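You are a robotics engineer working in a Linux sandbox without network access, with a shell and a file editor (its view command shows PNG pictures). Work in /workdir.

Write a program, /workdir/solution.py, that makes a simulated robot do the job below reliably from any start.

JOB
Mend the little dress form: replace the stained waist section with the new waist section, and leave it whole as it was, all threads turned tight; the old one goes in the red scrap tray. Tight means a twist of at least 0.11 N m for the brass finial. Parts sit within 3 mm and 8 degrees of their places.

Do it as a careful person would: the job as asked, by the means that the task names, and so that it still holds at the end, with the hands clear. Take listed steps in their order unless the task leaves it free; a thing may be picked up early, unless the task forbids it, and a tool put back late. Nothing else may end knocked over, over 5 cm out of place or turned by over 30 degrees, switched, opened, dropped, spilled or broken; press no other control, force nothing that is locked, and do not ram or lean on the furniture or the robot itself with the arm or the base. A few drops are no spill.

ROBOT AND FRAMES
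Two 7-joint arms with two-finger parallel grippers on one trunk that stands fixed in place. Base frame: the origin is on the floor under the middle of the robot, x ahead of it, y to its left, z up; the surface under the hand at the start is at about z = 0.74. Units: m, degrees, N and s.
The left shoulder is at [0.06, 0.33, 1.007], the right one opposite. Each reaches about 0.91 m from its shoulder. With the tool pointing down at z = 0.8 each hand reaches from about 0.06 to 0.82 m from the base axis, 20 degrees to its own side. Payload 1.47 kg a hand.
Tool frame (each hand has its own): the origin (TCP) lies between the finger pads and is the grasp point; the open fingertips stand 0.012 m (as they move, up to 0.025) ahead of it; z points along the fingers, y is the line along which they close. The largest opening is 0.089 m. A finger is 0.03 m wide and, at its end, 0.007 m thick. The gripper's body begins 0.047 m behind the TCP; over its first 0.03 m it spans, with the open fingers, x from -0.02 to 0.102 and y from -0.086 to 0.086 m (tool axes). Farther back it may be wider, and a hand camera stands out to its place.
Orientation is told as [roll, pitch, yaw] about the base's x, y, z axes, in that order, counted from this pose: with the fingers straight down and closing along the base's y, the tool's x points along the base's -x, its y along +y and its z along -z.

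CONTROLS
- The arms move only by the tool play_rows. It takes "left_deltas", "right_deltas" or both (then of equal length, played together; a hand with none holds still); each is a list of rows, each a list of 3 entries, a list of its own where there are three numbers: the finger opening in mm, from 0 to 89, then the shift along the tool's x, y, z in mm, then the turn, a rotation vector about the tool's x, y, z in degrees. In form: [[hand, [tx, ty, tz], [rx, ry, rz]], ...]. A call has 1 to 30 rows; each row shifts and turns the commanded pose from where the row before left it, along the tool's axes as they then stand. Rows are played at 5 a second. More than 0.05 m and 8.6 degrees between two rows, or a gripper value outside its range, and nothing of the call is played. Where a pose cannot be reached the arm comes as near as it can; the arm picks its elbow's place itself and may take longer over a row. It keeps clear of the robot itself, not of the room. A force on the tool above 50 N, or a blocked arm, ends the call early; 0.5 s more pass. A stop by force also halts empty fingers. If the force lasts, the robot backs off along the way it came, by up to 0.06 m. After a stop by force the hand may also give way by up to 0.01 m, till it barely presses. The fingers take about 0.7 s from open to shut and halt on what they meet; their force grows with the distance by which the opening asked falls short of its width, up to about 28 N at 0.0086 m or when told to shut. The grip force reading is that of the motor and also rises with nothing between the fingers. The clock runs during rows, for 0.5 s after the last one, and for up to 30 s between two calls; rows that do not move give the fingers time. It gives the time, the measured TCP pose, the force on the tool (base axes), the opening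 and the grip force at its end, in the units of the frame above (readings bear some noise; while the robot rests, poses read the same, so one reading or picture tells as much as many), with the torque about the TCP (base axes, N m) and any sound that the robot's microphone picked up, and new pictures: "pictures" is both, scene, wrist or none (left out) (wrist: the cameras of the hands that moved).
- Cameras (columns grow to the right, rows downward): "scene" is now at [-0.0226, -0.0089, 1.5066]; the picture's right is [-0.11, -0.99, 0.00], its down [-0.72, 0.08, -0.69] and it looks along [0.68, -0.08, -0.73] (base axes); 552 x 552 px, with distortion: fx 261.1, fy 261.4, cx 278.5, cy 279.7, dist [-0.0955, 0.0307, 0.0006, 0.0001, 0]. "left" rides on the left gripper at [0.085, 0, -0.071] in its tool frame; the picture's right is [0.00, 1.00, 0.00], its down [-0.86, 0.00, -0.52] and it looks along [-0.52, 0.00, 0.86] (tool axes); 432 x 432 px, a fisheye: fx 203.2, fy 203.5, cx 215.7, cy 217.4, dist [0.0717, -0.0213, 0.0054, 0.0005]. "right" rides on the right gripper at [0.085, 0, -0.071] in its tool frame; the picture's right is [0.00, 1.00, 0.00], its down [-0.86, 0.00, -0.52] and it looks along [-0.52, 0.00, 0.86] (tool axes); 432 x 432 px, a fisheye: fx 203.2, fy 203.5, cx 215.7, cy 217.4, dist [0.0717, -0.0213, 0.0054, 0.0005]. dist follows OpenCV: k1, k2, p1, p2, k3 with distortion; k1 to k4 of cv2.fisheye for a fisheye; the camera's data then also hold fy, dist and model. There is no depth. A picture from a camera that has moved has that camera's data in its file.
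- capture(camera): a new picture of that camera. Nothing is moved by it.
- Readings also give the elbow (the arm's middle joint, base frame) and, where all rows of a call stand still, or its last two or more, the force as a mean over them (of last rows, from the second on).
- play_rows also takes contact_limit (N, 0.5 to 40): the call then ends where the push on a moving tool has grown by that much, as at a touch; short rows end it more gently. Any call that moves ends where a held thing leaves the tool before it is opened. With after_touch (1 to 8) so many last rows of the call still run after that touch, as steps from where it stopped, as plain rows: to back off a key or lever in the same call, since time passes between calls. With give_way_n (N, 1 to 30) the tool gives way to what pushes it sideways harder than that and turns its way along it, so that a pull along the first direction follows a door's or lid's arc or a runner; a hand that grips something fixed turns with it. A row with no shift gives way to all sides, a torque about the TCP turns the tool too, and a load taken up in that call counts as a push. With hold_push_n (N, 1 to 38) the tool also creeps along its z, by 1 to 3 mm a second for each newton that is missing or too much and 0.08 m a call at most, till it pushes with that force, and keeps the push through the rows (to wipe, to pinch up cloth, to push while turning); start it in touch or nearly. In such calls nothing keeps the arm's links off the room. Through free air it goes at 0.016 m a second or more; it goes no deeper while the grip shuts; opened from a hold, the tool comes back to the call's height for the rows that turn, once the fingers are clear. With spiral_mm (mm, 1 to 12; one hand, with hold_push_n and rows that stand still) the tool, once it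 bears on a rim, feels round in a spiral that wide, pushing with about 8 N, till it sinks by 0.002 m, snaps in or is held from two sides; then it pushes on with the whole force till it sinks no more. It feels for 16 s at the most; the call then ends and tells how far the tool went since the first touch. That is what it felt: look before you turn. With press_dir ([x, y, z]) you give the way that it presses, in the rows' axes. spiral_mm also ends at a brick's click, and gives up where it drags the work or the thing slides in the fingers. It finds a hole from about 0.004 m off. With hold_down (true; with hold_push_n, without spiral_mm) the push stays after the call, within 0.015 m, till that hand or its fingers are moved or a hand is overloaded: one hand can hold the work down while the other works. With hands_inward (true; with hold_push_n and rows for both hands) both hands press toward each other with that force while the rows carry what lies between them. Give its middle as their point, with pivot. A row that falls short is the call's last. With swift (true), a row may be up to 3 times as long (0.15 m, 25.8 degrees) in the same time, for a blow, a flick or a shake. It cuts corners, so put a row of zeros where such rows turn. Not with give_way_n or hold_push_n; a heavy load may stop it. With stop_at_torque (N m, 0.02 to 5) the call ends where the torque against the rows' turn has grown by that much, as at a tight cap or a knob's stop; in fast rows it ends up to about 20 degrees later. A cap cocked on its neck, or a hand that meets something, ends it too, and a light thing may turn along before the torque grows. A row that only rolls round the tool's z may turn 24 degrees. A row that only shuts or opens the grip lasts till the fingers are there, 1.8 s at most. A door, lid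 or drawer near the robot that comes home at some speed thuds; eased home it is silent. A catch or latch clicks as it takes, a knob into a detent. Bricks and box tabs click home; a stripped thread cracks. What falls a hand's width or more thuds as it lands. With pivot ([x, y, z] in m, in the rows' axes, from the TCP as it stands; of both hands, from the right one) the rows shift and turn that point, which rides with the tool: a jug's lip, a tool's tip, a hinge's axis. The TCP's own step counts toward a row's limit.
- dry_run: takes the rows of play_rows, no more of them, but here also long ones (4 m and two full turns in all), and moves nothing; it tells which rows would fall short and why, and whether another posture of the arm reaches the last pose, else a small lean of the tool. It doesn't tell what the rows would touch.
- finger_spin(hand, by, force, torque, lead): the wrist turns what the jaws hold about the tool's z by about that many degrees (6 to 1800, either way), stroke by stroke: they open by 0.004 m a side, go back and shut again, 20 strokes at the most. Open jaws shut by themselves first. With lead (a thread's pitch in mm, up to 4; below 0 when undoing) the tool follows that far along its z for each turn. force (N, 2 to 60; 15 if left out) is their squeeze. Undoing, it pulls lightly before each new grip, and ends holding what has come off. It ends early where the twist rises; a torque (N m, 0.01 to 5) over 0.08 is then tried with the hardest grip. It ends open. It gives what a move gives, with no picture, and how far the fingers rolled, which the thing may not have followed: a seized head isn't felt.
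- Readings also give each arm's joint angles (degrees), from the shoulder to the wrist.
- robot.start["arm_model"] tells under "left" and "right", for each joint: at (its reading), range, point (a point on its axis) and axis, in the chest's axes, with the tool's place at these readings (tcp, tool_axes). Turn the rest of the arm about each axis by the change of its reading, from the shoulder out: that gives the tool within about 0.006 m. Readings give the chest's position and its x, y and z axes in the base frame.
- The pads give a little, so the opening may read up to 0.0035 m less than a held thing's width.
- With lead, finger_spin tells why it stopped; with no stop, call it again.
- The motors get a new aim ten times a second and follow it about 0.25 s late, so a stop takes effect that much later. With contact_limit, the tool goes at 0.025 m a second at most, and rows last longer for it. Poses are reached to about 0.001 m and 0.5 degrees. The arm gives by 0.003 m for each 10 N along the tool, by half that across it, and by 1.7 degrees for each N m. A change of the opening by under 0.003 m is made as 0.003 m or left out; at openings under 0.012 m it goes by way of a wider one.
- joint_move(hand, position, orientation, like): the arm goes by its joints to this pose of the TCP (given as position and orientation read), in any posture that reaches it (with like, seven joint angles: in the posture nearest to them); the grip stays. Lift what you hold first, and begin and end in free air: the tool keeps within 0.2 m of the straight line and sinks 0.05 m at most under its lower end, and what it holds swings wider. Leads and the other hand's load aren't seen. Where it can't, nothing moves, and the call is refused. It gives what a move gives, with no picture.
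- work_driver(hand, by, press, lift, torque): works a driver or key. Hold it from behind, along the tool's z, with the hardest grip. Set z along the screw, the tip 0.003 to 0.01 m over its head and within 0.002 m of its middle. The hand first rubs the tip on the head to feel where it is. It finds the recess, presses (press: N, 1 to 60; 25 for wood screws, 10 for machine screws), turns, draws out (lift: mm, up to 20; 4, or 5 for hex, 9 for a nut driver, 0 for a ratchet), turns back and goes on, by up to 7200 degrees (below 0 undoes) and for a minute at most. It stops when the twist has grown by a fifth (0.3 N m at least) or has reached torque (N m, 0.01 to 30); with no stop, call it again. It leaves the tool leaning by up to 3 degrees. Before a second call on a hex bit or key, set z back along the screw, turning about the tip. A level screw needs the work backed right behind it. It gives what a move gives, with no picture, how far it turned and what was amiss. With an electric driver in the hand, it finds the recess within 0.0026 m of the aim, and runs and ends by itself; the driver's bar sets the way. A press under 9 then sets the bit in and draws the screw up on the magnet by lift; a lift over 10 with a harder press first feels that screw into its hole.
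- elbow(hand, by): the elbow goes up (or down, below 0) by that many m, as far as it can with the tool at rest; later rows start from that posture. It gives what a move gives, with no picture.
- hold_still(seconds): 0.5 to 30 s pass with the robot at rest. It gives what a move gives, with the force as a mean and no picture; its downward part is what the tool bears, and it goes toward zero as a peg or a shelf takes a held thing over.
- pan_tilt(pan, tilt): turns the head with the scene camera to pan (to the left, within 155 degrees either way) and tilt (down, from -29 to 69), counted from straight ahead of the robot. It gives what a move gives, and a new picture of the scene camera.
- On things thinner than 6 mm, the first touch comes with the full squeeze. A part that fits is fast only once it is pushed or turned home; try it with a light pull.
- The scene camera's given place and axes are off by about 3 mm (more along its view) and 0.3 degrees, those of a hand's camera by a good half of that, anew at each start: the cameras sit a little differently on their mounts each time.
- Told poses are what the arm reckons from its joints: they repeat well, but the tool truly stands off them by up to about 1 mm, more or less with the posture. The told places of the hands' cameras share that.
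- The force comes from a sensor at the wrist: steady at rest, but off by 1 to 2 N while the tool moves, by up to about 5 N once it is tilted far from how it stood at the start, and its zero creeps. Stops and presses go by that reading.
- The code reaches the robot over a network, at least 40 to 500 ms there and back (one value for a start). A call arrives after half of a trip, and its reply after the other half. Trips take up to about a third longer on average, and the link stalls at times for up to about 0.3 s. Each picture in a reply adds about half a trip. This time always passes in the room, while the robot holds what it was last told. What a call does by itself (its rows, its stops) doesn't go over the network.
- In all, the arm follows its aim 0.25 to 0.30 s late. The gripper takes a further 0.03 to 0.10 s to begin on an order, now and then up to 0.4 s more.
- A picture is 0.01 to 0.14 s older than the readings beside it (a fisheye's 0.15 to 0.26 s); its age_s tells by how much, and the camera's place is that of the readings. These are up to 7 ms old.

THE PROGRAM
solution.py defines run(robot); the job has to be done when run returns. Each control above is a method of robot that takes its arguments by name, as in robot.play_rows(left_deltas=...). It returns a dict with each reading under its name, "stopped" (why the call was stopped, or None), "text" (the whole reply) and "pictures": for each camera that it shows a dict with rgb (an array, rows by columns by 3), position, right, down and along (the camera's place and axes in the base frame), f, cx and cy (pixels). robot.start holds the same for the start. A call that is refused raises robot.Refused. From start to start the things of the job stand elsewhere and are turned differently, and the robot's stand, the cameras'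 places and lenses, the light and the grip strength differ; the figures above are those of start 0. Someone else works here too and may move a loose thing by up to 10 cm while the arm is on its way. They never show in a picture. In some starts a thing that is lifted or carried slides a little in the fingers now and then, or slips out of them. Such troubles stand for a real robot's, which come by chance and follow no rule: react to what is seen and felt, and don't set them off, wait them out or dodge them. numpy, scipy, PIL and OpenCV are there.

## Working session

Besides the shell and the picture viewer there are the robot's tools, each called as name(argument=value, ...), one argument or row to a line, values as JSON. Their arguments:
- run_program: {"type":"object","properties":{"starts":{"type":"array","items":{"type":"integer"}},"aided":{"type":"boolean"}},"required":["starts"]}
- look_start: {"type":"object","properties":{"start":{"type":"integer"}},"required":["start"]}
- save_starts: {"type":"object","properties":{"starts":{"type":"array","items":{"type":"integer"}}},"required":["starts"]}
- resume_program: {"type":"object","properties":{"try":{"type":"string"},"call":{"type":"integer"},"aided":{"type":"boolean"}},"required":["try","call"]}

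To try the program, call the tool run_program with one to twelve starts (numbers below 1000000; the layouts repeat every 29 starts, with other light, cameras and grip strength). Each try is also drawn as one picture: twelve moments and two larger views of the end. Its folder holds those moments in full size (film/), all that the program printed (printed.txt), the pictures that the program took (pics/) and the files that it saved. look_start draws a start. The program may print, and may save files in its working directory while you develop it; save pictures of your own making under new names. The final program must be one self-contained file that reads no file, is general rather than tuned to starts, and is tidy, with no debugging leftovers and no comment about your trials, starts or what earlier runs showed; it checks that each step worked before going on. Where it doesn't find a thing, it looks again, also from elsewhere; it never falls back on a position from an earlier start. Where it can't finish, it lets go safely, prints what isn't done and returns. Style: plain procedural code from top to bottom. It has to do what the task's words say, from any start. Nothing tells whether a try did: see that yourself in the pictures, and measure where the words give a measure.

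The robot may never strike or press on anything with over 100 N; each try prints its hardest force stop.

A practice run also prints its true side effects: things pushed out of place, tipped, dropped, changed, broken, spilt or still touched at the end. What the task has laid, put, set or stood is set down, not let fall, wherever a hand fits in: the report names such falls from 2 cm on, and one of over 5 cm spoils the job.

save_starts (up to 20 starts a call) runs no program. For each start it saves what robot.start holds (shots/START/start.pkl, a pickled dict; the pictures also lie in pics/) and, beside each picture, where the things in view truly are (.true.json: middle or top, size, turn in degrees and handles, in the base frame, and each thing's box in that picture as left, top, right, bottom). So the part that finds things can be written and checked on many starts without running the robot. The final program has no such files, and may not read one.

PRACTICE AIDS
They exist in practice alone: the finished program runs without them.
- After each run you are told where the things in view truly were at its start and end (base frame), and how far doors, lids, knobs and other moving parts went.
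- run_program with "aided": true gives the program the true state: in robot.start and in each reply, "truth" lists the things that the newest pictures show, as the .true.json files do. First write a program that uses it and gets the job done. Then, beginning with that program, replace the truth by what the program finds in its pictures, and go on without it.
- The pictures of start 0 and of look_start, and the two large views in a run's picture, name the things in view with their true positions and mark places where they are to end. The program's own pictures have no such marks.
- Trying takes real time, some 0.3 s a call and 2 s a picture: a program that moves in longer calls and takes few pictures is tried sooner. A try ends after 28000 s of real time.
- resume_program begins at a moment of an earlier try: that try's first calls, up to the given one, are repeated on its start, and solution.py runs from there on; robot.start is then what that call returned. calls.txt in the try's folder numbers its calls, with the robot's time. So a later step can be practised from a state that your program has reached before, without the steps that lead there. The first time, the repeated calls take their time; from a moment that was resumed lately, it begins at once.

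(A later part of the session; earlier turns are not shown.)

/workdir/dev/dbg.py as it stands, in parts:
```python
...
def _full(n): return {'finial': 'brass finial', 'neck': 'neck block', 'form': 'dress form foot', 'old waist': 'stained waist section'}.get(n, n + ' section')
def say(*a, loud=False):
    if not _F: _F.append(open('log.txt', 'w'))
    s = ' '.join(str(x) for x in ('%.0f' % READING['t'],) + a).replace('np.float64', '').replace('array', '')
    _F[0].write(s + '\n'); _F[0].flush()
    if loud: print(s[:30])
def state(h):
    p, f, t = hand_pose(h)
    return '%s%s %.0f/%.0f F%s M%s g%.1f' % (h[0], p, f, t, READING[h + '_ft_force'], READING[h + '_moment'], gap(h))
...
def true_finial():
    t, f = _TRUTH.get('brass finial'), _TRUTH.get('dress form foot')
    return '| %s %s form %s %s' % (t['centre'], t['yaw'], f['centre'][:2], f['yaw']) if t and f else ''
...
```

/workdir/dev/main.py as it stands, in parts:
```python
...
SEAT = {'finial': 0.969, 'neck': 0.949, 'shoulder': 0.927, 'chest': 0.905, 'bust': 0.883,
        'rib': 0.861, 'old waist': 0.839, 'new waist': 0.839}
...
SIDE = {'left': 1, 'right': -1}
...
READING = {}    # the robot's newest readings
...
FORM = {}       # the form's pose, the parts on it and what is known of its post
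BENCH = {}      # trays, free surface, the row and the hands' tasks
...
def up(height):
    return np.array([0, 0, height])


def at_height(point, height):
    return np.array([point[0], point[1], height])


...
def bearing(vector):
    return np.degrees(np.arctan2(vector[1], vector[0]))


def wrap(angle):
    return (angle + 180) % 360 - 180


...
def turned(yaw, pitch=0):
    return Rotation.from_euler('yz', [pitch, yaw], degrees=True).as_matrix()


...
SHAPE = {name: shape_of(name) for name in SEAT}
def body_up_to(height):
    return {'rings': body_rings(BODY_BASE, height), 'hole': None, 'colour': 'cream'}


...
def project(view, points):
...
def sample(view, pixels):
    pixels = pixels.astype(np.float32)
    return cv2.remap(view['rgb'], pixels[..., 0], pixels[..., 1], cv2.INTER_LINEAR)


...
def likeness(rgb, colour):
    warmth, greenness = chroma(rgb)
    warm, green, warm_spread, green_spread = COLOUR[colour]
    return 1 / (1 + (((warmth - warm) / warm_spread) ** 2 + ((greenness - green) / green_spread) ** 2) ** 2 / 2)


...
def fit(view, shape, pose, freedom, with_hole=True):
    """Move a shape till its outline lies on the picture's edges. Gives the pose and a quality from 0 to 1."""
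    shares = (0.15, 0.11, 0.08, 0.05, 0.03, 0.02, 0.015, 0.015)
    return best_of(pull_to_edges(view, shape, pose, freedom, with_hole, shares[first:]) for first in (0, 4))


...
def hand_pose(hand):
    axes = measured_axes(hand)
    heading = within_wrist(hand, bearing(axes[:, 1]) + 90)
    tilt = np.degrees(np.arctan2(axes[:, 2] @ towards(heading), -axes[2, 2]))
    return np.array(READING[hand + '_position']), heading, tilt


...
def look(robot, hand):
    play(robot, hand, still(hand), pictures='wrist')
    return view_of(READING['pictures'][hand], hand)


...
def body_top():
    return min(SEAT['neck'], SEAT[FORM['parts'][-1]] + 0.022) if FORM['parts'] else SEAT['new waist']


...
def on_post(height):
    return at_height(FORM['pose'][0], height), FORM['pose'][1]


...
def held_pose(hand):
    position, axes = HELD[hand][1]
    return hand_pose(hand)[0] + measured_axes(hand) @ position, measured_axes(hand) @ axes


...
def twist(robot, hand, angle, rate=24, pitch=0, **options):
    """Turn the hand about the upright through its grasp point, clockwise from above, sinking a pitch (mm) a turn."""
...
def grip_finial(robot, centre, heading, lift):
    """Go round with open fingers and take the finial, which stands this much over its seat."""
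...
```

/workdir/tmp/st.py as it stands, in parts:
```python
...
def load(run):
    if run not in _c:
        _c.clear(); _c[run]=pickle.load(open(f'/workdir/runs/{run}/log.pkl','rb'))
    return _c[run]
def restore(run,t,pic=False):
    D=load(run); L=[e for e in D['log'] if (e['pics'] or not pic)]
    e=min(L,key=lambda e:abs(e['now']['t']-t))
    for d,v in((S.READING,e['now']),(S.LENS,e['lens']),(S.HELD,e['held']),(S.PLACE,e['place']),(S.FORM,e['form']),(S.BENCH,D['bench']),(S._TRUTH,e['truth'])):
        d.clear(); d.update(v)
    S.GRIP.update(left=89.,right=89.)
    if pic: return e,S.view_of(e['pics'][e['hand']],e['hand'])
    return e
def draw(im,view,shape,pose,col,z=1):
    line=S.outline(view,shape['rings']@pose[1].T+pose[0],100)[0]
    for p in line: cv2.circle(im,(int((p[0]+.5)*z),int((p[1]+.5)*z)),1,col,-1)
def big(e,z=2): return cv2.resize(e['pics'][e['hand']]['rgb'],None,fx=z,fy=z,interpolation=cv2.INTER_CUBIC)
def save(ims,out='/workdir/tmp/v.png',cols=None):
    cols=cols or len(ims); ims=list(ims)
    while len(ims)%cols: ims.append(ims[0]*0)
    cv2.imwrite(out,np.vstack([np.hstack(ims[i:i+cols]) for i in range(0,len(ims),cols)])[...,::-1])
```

```bash
cd /workdir && cat > tmp/b.py <<'E'
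from st import *
import copy
np.set_printoptions(precision=1,suppress=True,linewidth=200)
def tpose(e,n):
    t=e['truth'][S._full(n)]; ax=S.turned(t['yaw']); c=np.array(t['centre'])
    if n=='form': return S.at_height(c,S.BODY_BASE),ax
    return c-ax@[0,S.SHAPE[n]['middle'],S.SHAPE[n]['height']/2],ax
res={k:[] for k in('raw','zcal','zfree','both')}
for s in (0,1,4,5,11,12,15):
    run=f'020_start{s}'; D=load(run); hand=D['bench']['carrier']
    log=open(f'/workdir/runs/{run}/log.txt').read().split('\n')
    dz=[float(l.split('[')[1].split(']')[0].split()[2])-0.74 for l in log if ' follow ' in l and any(n in l for n in('shoulder','chest','bust','rib'))][:4]
    dz=np.median(dz); print(run,hand,'dz %.1f'%(dz*1000))
    seen=set()
    for e in D['log']:
        if not(e['pics'] and hand in e['held'] and e['hand']==hand and 'old waist' not in e['form']['parts'] and e['held'][hand][0]!='old waist' and e['now'][hand+'_position'][2]>1.0): continue
        n=e['held'][hand][0]
        if n in seen: continue
        seen.add(n); e,v=restore(run,e['now']['t'],True); line='  %-10s'%n
        for k in res:
            w=dict(v,position=v['position']-S.up(dz*(k in('zcal','both'))))
            tp=tpose(e,'form'); fr=(0.02,0.02,0.003 if k=='zfree' else 0.001 if k=='both' else 1e-4,1e-4,1e-4,0.4)
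            p,q=S.fit(w,S.body_up_to(S.body_top()),S.FORM['pose'],fr)
            th=tpose(e,n); ph,qh=S.fit(w,S.SHAPE[n],(th[0],S.turned(S.bearing(S.held_pose(hand)[1][:,0]))),S.LEVEL)
            d=((p[0]-tp[0])-(ph[0]-th[0]))*1000; hd=S.hand_pose(hand)[1]; d=S.turned(hd).T@d; d[1]*=S.SIDE[hand]
            dy=S.wrap(S.bearing(p[1][:,0])-S.bearing(tp[1][:,0])-(S.bearing(ph[1][:,0])-S.bearing(th[1][:,0]) if n not in S.ROUND_PARTS else 0))*S.SIDE[hand]
            res[k].append([*d[:2],dy]); line+=' | %s %5.1f %5.1f y%5.1f'%(k,d[0],d[1],dy)
        print(line)
for k in res: print(k,np.mean(res[k],0),np.std(res[k],0))
E
python3 tmp/b.py
```

```text
020_start0 right dz -2.4
  new waist  | raw  -0.0  -1.3 y  1.0 | zcal   1.2  -0.2 y -0.5 | zfree  -0.2  -1.6 y  1.2 | both   1.0  -0.3 y -0.5
  rib        | raw  -1.2  -2.7 y  0.2 | zcal   0.1  -1.5 y -1.1 | zfree  -1.0  -2.5 y  0.2 | both   0.1  -1.5 y -1.1
  bust       | raw  -1.5  -3.0 y  1.4 | zcal   0.1  -1.7 y  0.0 | zfree  -0.7  -2.2 y  0.4 | both   0.1  -1.6 y  0.1
  chest      | raw  -1.3  -1.7 y  1.7 | zcal   0.3  -0.2 y  0.1 | zfree  -0.5  -0.9 y  1.0 | both   0.4  -0.2 y  0.1
  shoulder   | raw  -1.1  -2.2 y  2.8 | zcal   0.4  -0.8 y  1.4 | zfree   0.2  -1.1 y  1.6 | both   0.5  -0.8 y  1.5
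  neck       | raw  -0.4  -2.0 y  2.9 | zcal   0.6  -0.8 y  2.1 | zfree   0.2  -1.3 y  2.7 | both   0.6  -0.8 y  2.2
  finial     | raw  -0.3  -1.6 y  4.7 | zcal   0.4  -0.6 y  3.5 | zfree   0.4  -0.9 y  4.1 | both   0.5  -0.6 y  3.5
020_start1 right dz -1.1
  new waist  | raw   0.4  -1.2 y -0.2 | zcal   1.1  -0.7 y -0.6 | zfree   0.3  -1.3 y  0.1 | both   1.0  -0.8 y -0.4
  rib        | raw  -0.3  -1.0 y -1.3 | zcal   0.4  -0.5 y -1.8 | zfree   0.3  -0.6 y -2.0 | both   0.5  -0.5 y -1.8
  bust       | raw  -0.8  -1.4 y  0.2 | zcal   0.0  -0.9 y -0.0 | zfree   0.0  -0.9 y -0.1 | both   0.1  -0.8 y -0.1
  chest      | raw   0.8   0.4 y -0.7 | zcal   1.7   1.0 y -0.8 | zfree   1.6   0.9 y -1.3 | both   1.7   1.0 y -0.9
  shoulder   | raw   0.4   0.4 y -0.1 | zcal   1.3   1.0 y -0.6 | zfree   0.7   0.6 y -0.3 | both   1.2   0.9 y -0.4
  neck       | raw   1.3   0.8 y -0.5 | zcal   1.8   1.2 y -1.0 | zfree   1.1   0.7 y -0.4 | both   1.7   1.1 y -0.9
  finial     | raw   0.6  -0.1 y  0.2 | zcal   1.0   0.3 y -0.3 | zfree   0.7   0.0 y  0.1 | both   1.0   0.2 y -0.2
020_start4 right dz -0.8
  new waist  | raw   0.6  -0.8 y  0.8 | zcal   1.0  -0.4 y  0.3 | zfree  -0.0  -1.3 y  1.1 | both   1.0  -0.5 y  0.5
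  rib        | raw   0.2  -1.1 y  0.2 | zcal   0.6  -0.7 y -0.2 | zfree   0.4  -0.9 y  0.1 | both   0.6  -0.7 y -0.2
  bust       | raw  -0.7  -1.9 y  0.1 | zcal  -0.2  -1.5 y -0.3 | zfree  -0.3  -1.6 y -0.3 | both  -0.2  -1.5 y -0.3
  chest      | raw  -0.1  -1.0 y  0.5 | zcal   0.4  -0.6 y  0.2 | zfree   0.6  -0.5 y  0.0 | both   0.6  -0.5 y -0.0
  shoulder   | raw  -1.1  -1.4 y  1.4 | zcal  -0.6  -0.9 y  1.0 | zfree  -0.8  -1.0 y  1.5 | both  -0.6  -0.9 y  1.4
  neck       | raw   0.8  -0.6 y -0.9 | zcal   1.2  -0.2 y -1.3 | zfree   0.9  -0.5 y -0.9 | both   1.2  -0.2 y -1.2
  finial     | raw   0.3  -0.7 y -1.2 | zcal   0.5  -0.4 y -1.4 | zfree   0.4  -0.6 y -1.2 | both   0.5  -0.4 y -1.4
020_start5 right dz -1.0
  new waist  | raw   1.5  -1.2 y  0.4 | zcal   2.1  -0.8 y -0.1 | zfree   1.4  -1.3 y  0.5 | both   2.1  -0.8 y -0.0
  rib        | raw   0.7  -0.5 y -0.6 | zcal   1.3   0.0 y -1.3 | zfree   1.0  -0.3 y -0.8 | both   1.3   0.1 y -1.1
  bust       | raw  -0.1  -0.8 y -0.4 | zcal   0.5  -0.3 y -0.8 | zfree   0.4  -0.4 y -0.8 | both   0.5  -0.3 y -1.0
  chest      | raw   0.3  -1.8 y  0.1 | zcal   1.0  -1.3 y -0.7 | zfree   1.1  -1.2 y -0.5 | both   1.1  -1.3 y -0.7
  shoulder   | raw   0.1  -0.6 y  0.1 | zcal   0.8   0.0 y -0.2 | zfree  -0.4  -1.0 y  0.6 | both   0.7  -0.1 y -0.1
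  neck       | raw   0.8  -0.9 y -0.1 | zcal   1.3  -0.4 y -0.6 | zfree   0.8  -0.9 y -0.1 | both   1.2  -0.5 y -0.6
  finial     | raw   1.6  -0.7 y -0.4 | zcal   2.0  -0.4 y -0.9 | zfree   1.6  -0.7 y -0.3 | both   2.0  -0.4 y -0.8
020_start11 left dz -4.2
  new waist  | raw  -0.5  -3.1 y  3.8 | zcal   1.6  -1.4 y  2.2 | zfree   0.1  -2.6 y  3.2 | both   1.6  -1.4 y  2.3
  rib        | raw  -1.7  -2.5 y  2.3 | zcal   0.8  -0.8 y  0.2 | zfree  -0.5  -1.7 y  1.3 | both   0.9  -0.7 y  0.3
  bust       | raw  -2.6  -3.3 y  3.0 | zcal   0.7  -1.2 y  0.4 | zfree  -1.3  -2.5 y  2.2 | both   0.8  -1.1 y  0.2
  chest      | raw  -3.2  -3.3 y  2.6 | zcal   0.2  -1.0 y -0.0 | zfree  -0.5  -1.5 y  0.4 | both   0.3  -0.9 y -0.1
  shoulder   | raw  -3.1  -3.9 y  4.9 | zcal   0.2  -1.6 y  2.2 | zfree  -0.3  -2.0 y  2.5 | both   0.4  -1.5 y  2.1
020_start12 left dz 1.3
  new waist  | raw   1.9   2.1 y  0.6 | zcal   1.3   1.6 y  0.5 | zfree   1.0   1.4 y  0.7 | both   1.2   1.6 y  0.7
  rib        | raw   0.5   1.4 y -4.0 | zcal  -0.4   0.9 y -3.4 | zfree  -0.3   1.0 y -3.4 | both  -0.5   0.9 y -3.4
  bust       | raw   1.8   1.4 y -4.1 | zcal   0.7   0.8 y -3.6 | zfree   0.8   0.9 y -3.4 | both   0.7   0.8 y -3.5
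  chest      | raw   1.9   1.0 y -1.3 | zcal   0.8   0.4 y -1.0 | zfree   1.1   0.5 y -0.9 | both   0.8   0.4 y -1.1
  shoulder   | raw   1.2   1.1 y -0.3 | zcal   0.3   0.6 y  0.4 | zfree   1.3   1.2 y -0.3 | both   0.6   0.8 y  0.2
  neck       | raw   0.8   0.9 y -0.4 | zcal   0.1   0.5 y  0.4 | zfree   1.0   1.0 y -0.7 | both   0.2   0.6 y  0.2
  finial     | raw   0.4   1.4 y -0.5 | zcal  -0.1   1.2 y  0.4 | zfree   0.4   1.5 y -0.3 | both  -0.0   1.2 y  0.4
020_start15 right dz 0.0
  new waist  | raw   1.4  -0.5 y -1.5 | zcal   1.5  -0.5 y -1.4 | zfree   0.9  -0.8 y -1.3 | both   1.4  -0.6 y -1.3
  rib        | raw   0.1  -1.2 y -0.5 | zcal   0.0  -1.2 y -0.5 | zfree  -0.2  -1.4 y -0.5 | both  -0.1  -1.3 y -0.4
  bust       | raw  -0.6  -1.1 y -0.5 | zcal  -0.6  -1.2 y -0.4 | zfree  -1.3  -1.7 y  0.1 | both  -0.7  -1.2 y -0.3
  chest      | raw  -0.2  -1.7 y -0.4 | zcal  -0.3  -1.7 y -0.5 | zfree  -0.1  -1.6 y -0.5 | both  -0.2  -1.7 y -0.5
  shoulder   | raw  -0.2  -1.2 y -0.1 | zcal  -0.3  -1.2 y -0.2 | zfree   0.1  -1.0 y -0.4 | both  -0.2  -1.1 y -0.3
  neck       | raw   0.0  -0.6 y -0.7 | zcal  -0.0  -0.6 y -0.6 | zfree   0.0  -0.6 y -0.7 | both   0.0  -0.6 y -0.6
  finial     | raw  -0.7  -1.2 y  0.8 | zcal  -0.4  -1.3 y  0.9 | zfree  -0.6  -1.1 y  0.7 | both  -0.4  -1.3 y  0.8
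raw [-0.  -0.9  0.3] [1.2 1.4 1.8]
zcal [ 0.6 -0.4 -0.2] [0.7 0.8 1.2]
zfree [ 0.2 -0.7  0.1] [0.7 1.  1.4]
both [ 0.6 -0.4 -0.2] [0.7 0.8 1.2]
```

```bash
cd /workdir && cat > tmp/c.py <<'E'
from st import *
order=['new waist','rib','bust','chest','shoulder','neck','finial']
ims=[]
def score(v,n):
    p,q=S.fit(v,S.SHAPE[n],S.on_post(S.SEAT[n]),(0.002,0.002,0.001,0.02,0.02,0.05),False)
    d=np.linalg.norm(p[0]-S.on_post(S.SEAT[n])[0])
    pts=S.SHAPE[n]['rings'][-1]*[0.75,0.6,1]
    pts=pts@S.FORM['pose'][1].T+S.on_post(S.SEAT[n])[0]
    lk=S.likeness(S.sample(v,S.project(v,pts)[None]),'cream').mean()
    return '%.2f/%.1f/%.2f'%(q,d*1000,lk),p
for s in (0,1,4,5,11,12,15):
    run=f'020_start{s}'; D=load(run); hand=D['bench']['carrier']
    log=open(f'/workdir/runs/{run}/log.txt').read().split('\n')
    dz=np.median([float(l.split('[')[1].split(']')[0].split()[2])-0.74 for l in log if ' follow ' in l and any(n in l for n in('shoulder','chest','bust','rib'))][:4])
    line=run
    for l in log:
        if ' stack ' in l:
            n=l.split(' stack ')[1].split(' q ')[0]
            e,v=restore(run,float(l.split()[0]),True); v['position']=v['position']-S.up(dz)
            S.FORM['pose']=S.fit(v,S.body_up_to(S.SEAT[n]+0.022),S.FORM['pose'],S.STANDING)[0]
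            a,p=score(v,n); nx=order[order.index(n)+1]
            line+=' | %s +%s -%s'%(n[:3],a,score(v,nx)[0] if nx!='neck' else '')
            if s==11:
                im=big(e,3); draw(im,v,S.SHAPE[n],p,(255,0,0),3); u=(S.project(v,S.on_post(0.88)[0])*3).astype(int)
                ims.append(im[u[1]-230:u[1]+170,max(u[0]-150,0):max(u[0]-150,0)+280])
    print(line)
save(ims[:5])
E
python3 tmp/c.py
```

```text
020_start0 | new +0.51/0.2/0.86 -0.14/0.3/0.41 | rib +0.60/0.3/0.88 -0.25/0.6/0.47 | bus +0.72/0.2/0.85 -0.23/0.3/0.44 | che +0.61/0.4/0.82 -0.34/1.2/0.69 | sho +0.54/0.3/0.87 -
020_start1 | new +0.51/0.1/0.94 -0.16/0.3/0.45 | rib +0.63/0.4/0.94 -0.22/0.9/0.49 | bus +0.65/0.3/0.97 -0.27/0.2/0.51 | che +0.65/0.3/0.88 -0.34/1.2/0.76 | sho +0.57/1.2/0.93 -
020_start4 | new +0.51/0.3/0.90 -0.18/0.6/0.43 | rib +0.64/0.1/0.88 -0.19/0.5/0.47 | bus +0.68/0.1/0.86 -0.22/0.2/0.47 | che +0.61/0.2/0.83 -0.34/2.3/0.74 | sho +0.53/0.2/0.91 -
020_start5 | new +0.55/0.4/0.88 -0.18/0.1/0.44 | rib +0.59/0.3/0.82 -0.21/0.8/0.48 | bus +0.67/0.2/0.79 -0.24/0.4/0.46 | che +0.61/0.2/0.79 -0.34/1.0/0.64 | sho +0.55/0.2/0.84 -
020_start11 | new +0.52/0.4/0.84 -0.15/0.3/0.38 | rib +0.64/0.4/0.84 -0.21/0.9/0.41 | bus +0.61/0.5/0.88 -0.33/0.6/0.46 | che +0.58/0.6/0.73 -0.33/1.0/0.64 | che +0.57/0.5/0.74 -0.39/0.6/0.66 | sho +0.60/0.3/0.81 - | sho +0.58/0.3/0.81 -
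020_start12 | new +0.53/0.5/0.88 -0.16/0.1/0.45 | rib +0.67/0.3/0.90 -0.24/0.6/0.48 | bus +0.65/0.3/0.88 -0.29/0.4/0.52 | che +0.58/0.2/0.84 -0.36/1.3/0.71 | sho +0.50/0.3/0.89 -
020_start15 | new +0.51/0.1/0.88 -0.14/0.7/0.42 | rib +0.65/0.2/0.86 -0.20/1.0/0.44 | bus +0.67/0.0/0.85 -0.22/0.4/0.45 | che +0.62/0.1/0.84 -0.33/1.3/0.68 | sho +0.52/0.3/0.85 -
```

View /workdir/tmp/v.png

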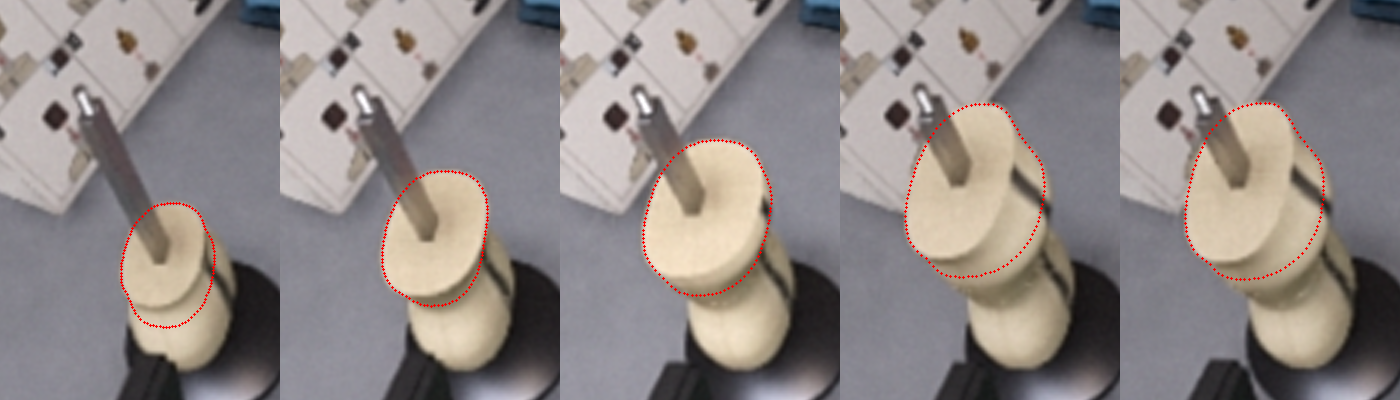

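```bash
cd /workdir && grep -E " form \[.*true yaw" runs/020_start4/log.txt | awk '{print $1, $(NF-2)}' | tr '\n' ';'; echo; for s in 0 1 4 5 12 15; do echo == $s; grep -E "unscrew|pull|wrench|screw |centre" runs/020_start$s/log.txt | awk '{ if ($2=="unscrew") printf "u%s ",$3; else if ($2=="pull") printf "P%s ",$3; else if ($2=="screw") printf "s%s%s ",$3,substr($4,1,1); else if ($2=="wrench") {match($0,/\] -?[0-9]+\/-?[0-9]+/); printf "W%s(%s) ",$3,substr($0,RSTART+2,RLENGTH-2)} else {match($0,/err \[[^]]*\]/); printf "C%s ",substr($0,RSTART+4,RLENGTH-4)} }'; echo; done
```

```text
6 -100.0;9 -100.0;15 -100.0;144 -99.0;171 -99.0;184 -99.0;200 -99.0;214 -99.0;230 -99.0;245 -99.0;262 -99.0;278 -99.0;292 -99.0;308 -99.0;322 -99.0;339 -99.0;412 -99.0;441 -99.0;455 -99.0;473 -99.0;486 -99.0;503 -99.0;516 -99.0;531 -99.0;546 -99.0;580 -100.0;595 -100.0;609 -100.0;626 -100.0;638 -100.0;647 -100.0;793 -109.0;795 -109.0;
== 0
C[ 0.6  0.5 -1.4] W-30(-121/0) u241 u480 u720 u960 u1199 u1440 u1680 u1920 PFalse u2160 PTrue C[ 0.2  0.6 -2. ] s4.7T s4.1T s3.4T s2.7T s2.1T s1.4T s0.7T s0.1T s-0.6F W50(-25/1) W16(-14/1) C[ 0.3  0.5 -2. ] 
== 1
C[0.2 0.2 0.8] W-30(-121/0) u240 u480 u720 u960 u1200 u1441 u1681 u1921 PFalse u2162 PTrue C[0.1 0.2 1. ] s5.5T s4.8T s4.1T s3.5T s2.8T s2.1T s1.5T s0.8T s0.1F W50(-28/0) W16(-23/1) s0.1F W50(-30/0) W16(-23/0) s0.1F W50(-29/0) W16(-22/1) s0.1F W50(-29/1) W16(-22/1) s0.1F W50(-30/0) W16(-9/-0) C[-0.3 -0.3  0.8] 
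== 4
C[0.2 0.  0.5] W-30(-110/0) u240 u480 u719 u959 u1198 u1438 u1679 u1919 PFalse u2159 PTrue C[0.4 0.7 1.6] s6.4T s5.8T s5.1T s4.4T s3.8T s3.1T s2.4T s1.8T s1.1T s1.1F W50(-19/0) W16(5/1) C[-0.1  0.1  1.5] 
== 5
C[ 0.2 -0.  -1.7] W-30(-113/-0) u241 u481 u721 u961 u1201 u1441 u1681 u1921 PFalse u2161 PTrue C[ 0.6 -0.1 -0.3] s6.8T s6.1T s5.4T s4.8T s4.1T s3.4T s2.8T s2.1T s1.4T s1.4F W50(-15/0) W16(2/0) C[ 0.5 -0.6 -1. ] 
== 12
C[0.3 1.1 2.7] W-30(-109/-0) u240 u480 u720 u959 u1200 u1440 u1680 u1921 PFalse u2161 PTrue C[0.2 0.4 2.9] s5.5T s4.8T s4.2T s3.5T s2.8T s2.2T s1.5T s0.8T s0.1T s0.1F W50(-21/1) W16(4/-0) C[0.4 0.7 2.8] 
== 15
C[-0.3  0.7 -1.3] W-30(-38/20) u110 u219 u329 u438 u548 u658 u768 u879 u988 u1098 u1208 u1319 u1428 u1538 u1648 u1758 u1869 PFalse u1978 PFalse u2088 PFalse u2198 PTrue C[-0.6 -0.4 -1.3] s5.8T s5.4T s5.1T s4.8T s4.5T s4.2T s3.9T s3.6T s3.3T s3.0T s2.7T s2.4T s2.1T s1.8T s1.5T s1.2T s0.9T s0.6T s0.2T s0.1F W50(-10/20) W16(9/20) C[-0.8  0.2 -1.1] 
```

```bash
cd /workdir && grep -E "screw |wrench|centre" runs/020_start1/log.txt | tail -20 | cut -c1-150 | head -8; cat > tmp/x.py <<'E'
def go(robot):
    hand,middle,swing=(BENCH[k] for k in('turner','middle','swing'))
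    centre=hand_pose(hand)[0].copy(); lift=0
    def rep(tag):
        m=READING[hand+'_moment'][2]; st='STOP' if READING['stopped'] else 'free'
        look(robot,hand); say(tag,st,m,state(hand),true_finial())
    rep('start')
    for thr,push,rate in ((0.08,4,2),(0.12,4,2),(0.15,8,2),(0.15,4,2),(0.2,4,2),(0.2,4,6),(0.25,4,6),(0.2,0,2),(0.25,0,6)):
        grip_finial(robot,centre,middle+25,0.001)
        o=dict(hold_push_n=push) if push else {}
        if push: twist(robot,hand,0,**o)
        twist(robot,hand,30,rate=rate,stop_at_torque=thr,**o); rep('t%.2f p%d r%d'%(thr,push,rate))
E
T=$(grep -E " screw 0.1 False" runs/020_start1/log.txt | head -1 | cut -d' ' -f1); python3 dev/res.py tmp/x.py 020_start1:$T
```

```text
836 screw 2.8 True l[0.5591 0.0285 0.9992] -152/0 F[0.8, -0.3, 0.7] M[0.03, 0.07, -0.02] g28.0 | [0.559, 0.028, 0.992] -49.0 form [0.559, 0.028] -109.
848 screw 2.1 True l[0.5596 0.0283 0.999 ] -152/0 F[-1.3, 2.7, 0.7] M[-0.12, 0.07, -0.04] g26.9 | [0.559, 0.028, 0.992] -49.0 form [0.559, 0.028] -109
858 screw 1.5 True l[0.5588 0.0282 0.9978] -152/-0 F[0.6, 1.0, 0.4] M[-0.1, 0.08, -0.03] g27.6 | [0.559, 0.028, 0.992] -49.0 form [0.559, 0.028] -109.
872 screw 0.8 True l[0.5589 0.0284 0.9973] -152/0 F[2.0, 0.5, 0.4] M[0.02, 0.05, 0.0] g28.0 | [0.559, 0.028, 0.992] -49.0 form [0.559, 0.028] -109.0
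885 screw 0.1 False l[0.5591 0.0284 0.9974] -151/0 F[0.2, 1.1, 1.0] M[-0.13, 0.09, 0.04] g26.9 | [0.559, 0.028, 0.992] -49.0 form [0.559, 0.028] -109.
897 wrench 50 0.2 l[0.5591 0.0283 0.997 ] -28/0 F[0.0, 0.9, 1.6] M[-0.14, 0.02, -0.1] g27.6 | [0.559, 0.028, 0.992] -49.0 form [0.559, 0.028] -109.0
908 wrench 16 0.15 l[0.5599 0.0279 0.996 ] -23/1 F[0.1, 0.2, 7.9] M[-0.12, 0.06, 0.07] g27.3 | [0.559, 0.028, 0.992] -49.0 form [0.559, 0.028] -109.0
915 screw 0.1 False l[0.5589 0.0286 0.9981] 85/-0 F[0.2, 0.9, 0.3] M[-0.15, 0.09, -0.12] g27.6 | [0.559, 0.028, 0.992] -49.0 form [0.559, 0.028] -109.
020_start1 t 885.2 call ['486', '885.2', 's', 'play_rows']
```

resume_program(
  try="020_start1",
  call=486,
  aided=true,
)

```text
start 1: the program ran to its end; ended at 991 s after 70 calls; force stops 0; side effects: form finial is still touched; picture: runs/021_start1/film.png
truly, at the start (base frame, m): dress form foot middle [0.559, 0.029, 0.86], turned -111.0 degrees; seat section middle [0.562, 0.028, 0.806], turned -111.0 degrees; hip section middle [0.562, 0.028, 0.828], turned -111.0 degrees; new waist section middle [0.575, 0.193, 0.755], turned -89.0 degrees; rib section middle [0.557, 0.03, 0.872], turned -111.0 degrees; bust section middle [0.555, 0.031, 0.894], turned -111.0 degrees; chest section middle [0.556, 0.03, 0.916], turned -111.0 degrees; shoulder section middle [0.56, 0.029, 0.938], turned -111.0 degrees; neck block middle [0.559, 0.029, 0.959], turned -111.0 degrees; brass finial middle [0.559, 0.029, 0.986], turned -111.0 degrees; stained waist section middle [0.56, 0.029, 0.85], turned -111.0 degrees; red scrap tray top [0.482, -0.175, 0.744], turned -105.0 degrees; red scrap tray middle [0.482, -0.175, 0.752], turned -105.0 degrees
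truly, at the end (base frame, m): dress form foot middle [0.559, 0.028, 0.86], turned -109.0 degrees; seat section middle [0.561, 0.028, 0.806], turned -109.0 degrees; hip section middle [0.561, 0.028, 0.828], turned -109.0 degrees; new waist section middle [0.559, 0.028, 0.85], turned -109.0 degrees; rib section middle [0.557, 0.029, 0.872], turned -109.0 degrees; bust section middle [0.555, 0.03, 0.894], turned -109.0 degrees; chest section middle [0.556, 0.03, 0.916], turned -109.0 degrees; shoulder section middle [0.56, 0.028, 0.938], turned -109.0 degrees; neck block middle [0.559, 0.028, 0.959], turned -110.0 degrees; brass finial middle [0.559, 0.028, 0.986], turned -73.0 degrees; stained waist section middle [0.476, -0.176, 0.755], turned -108.0 degrees; red scrap tray top [0.482, -0.175, 0.744], turned -105.0 degrees; green spares tray middle [0.575, 0.193, 0.746], turned -89.0 degrees; red scrap tray middle [0.482, -0.175, 0.752], turned -105.0 degrees
```

```bash
cd /workdir && grep -v TEXT runs/021_start1/log.txt | cut -c1-200
```

```text
886 start STOP 0.04 l[0.5591 0.0285 0.9975] -151/0 F[0.4, 0.8, 0.8] M[-0.11, 0.1, 0.02] g26.9 | [0.559, 0.028, 0.986] -45.0 form [0.559, 0.028] -109.0
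901 t0.08 p4 r2 STOP -0.08 l[0.5586 0.0283 0.9979] -11/0 F[0.3, 1.2, 2.4] M[-0.15, 0.11, -0.05] g27.6 | [0.559, 0.028, 0.986] -49.0 form [0.559, 0.028] -109.0
915 t0.12 p4 r2 STOP -0.11 l[0.5593 0.0282 0.9977] -19/1 F[0.5, 0.8, 0.8] M[-0.1, 0.04, -0.09] g27.6 | [0.559, 0.028, 0.986] -57.0 form [0.559, 0.028] -109.0
926 t0.15 p8 r2 STOP -0.1 l[0.5603 0.0278 0.9957] -22/1 F[0.6, 1.3, 1.0] M[-0.13, 0.06, -0.08] g27.6 | [0.559, 0.028, 0.986] -59.0 form [0.559, 0.028] -109.0
937 t0.15 p4 r2 STOP -0.11 l[0.5594 0.0281 0.997 ] -22/0 F[0.7, 0.8, 1.1] M[-0.11, 0.07, -0.07] g27.6 | [0.559, 0.028, 0.986] -60.0 form [0.559, 0.028] -109.0
952 t0.20 p4 r2 STOP -0.17 l[0.5597 0.0279 0.9968] -29/-0 F[0.6, 0.7, 0.8] M[-0.1, 0.01, -0.12] g27.6 | [0.559, 0.028, 0.986] -66.0 form [0.559, 0.028] -109.0
964 t0.20 p4 r6 STOP -0.15 l[0.5599 0.0279 0.9963] -31/0 F[0.7, 0.4, 1.0] M[-0.08, 0.05, -0.08] g27.6 | [0.559, 0.028, 0.986] -68.0 form [0.559, 0.028] -109.0
977 t0.25 p4 r6 STOP -0.14 l[0.5597 0.0279 0.9964] -36/-0 F[0.5, 0.4, 0.9] M[-0.11, 0.07, -0.1] g27.6 | [0.559, 0.028, 0.986] -72.0 form [0.559, 0.028] -109.0
984 t0.20 p0 r2 STOP -0.08 l[0.559  0.0283 0.998 ] -7/-0 F[0.0, 1.1, 0.8] M[-0.21, 0.08, -0.01] g27.6 | [0.559, 0.028, 0.986] -72.0 form [0.559, 0.028] -109.0
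991 t0.25 p0 r6 free 0.13 l[0.5591 0.0281 0.9977] -36/-0 F[0.7, 0.8, 0.6] M[-0.06, 0.07, 0.03] g27.6 | [0.559, 0.028, 0.986] -73.0 form [0.559, 0.028] -109.0
991 END
```

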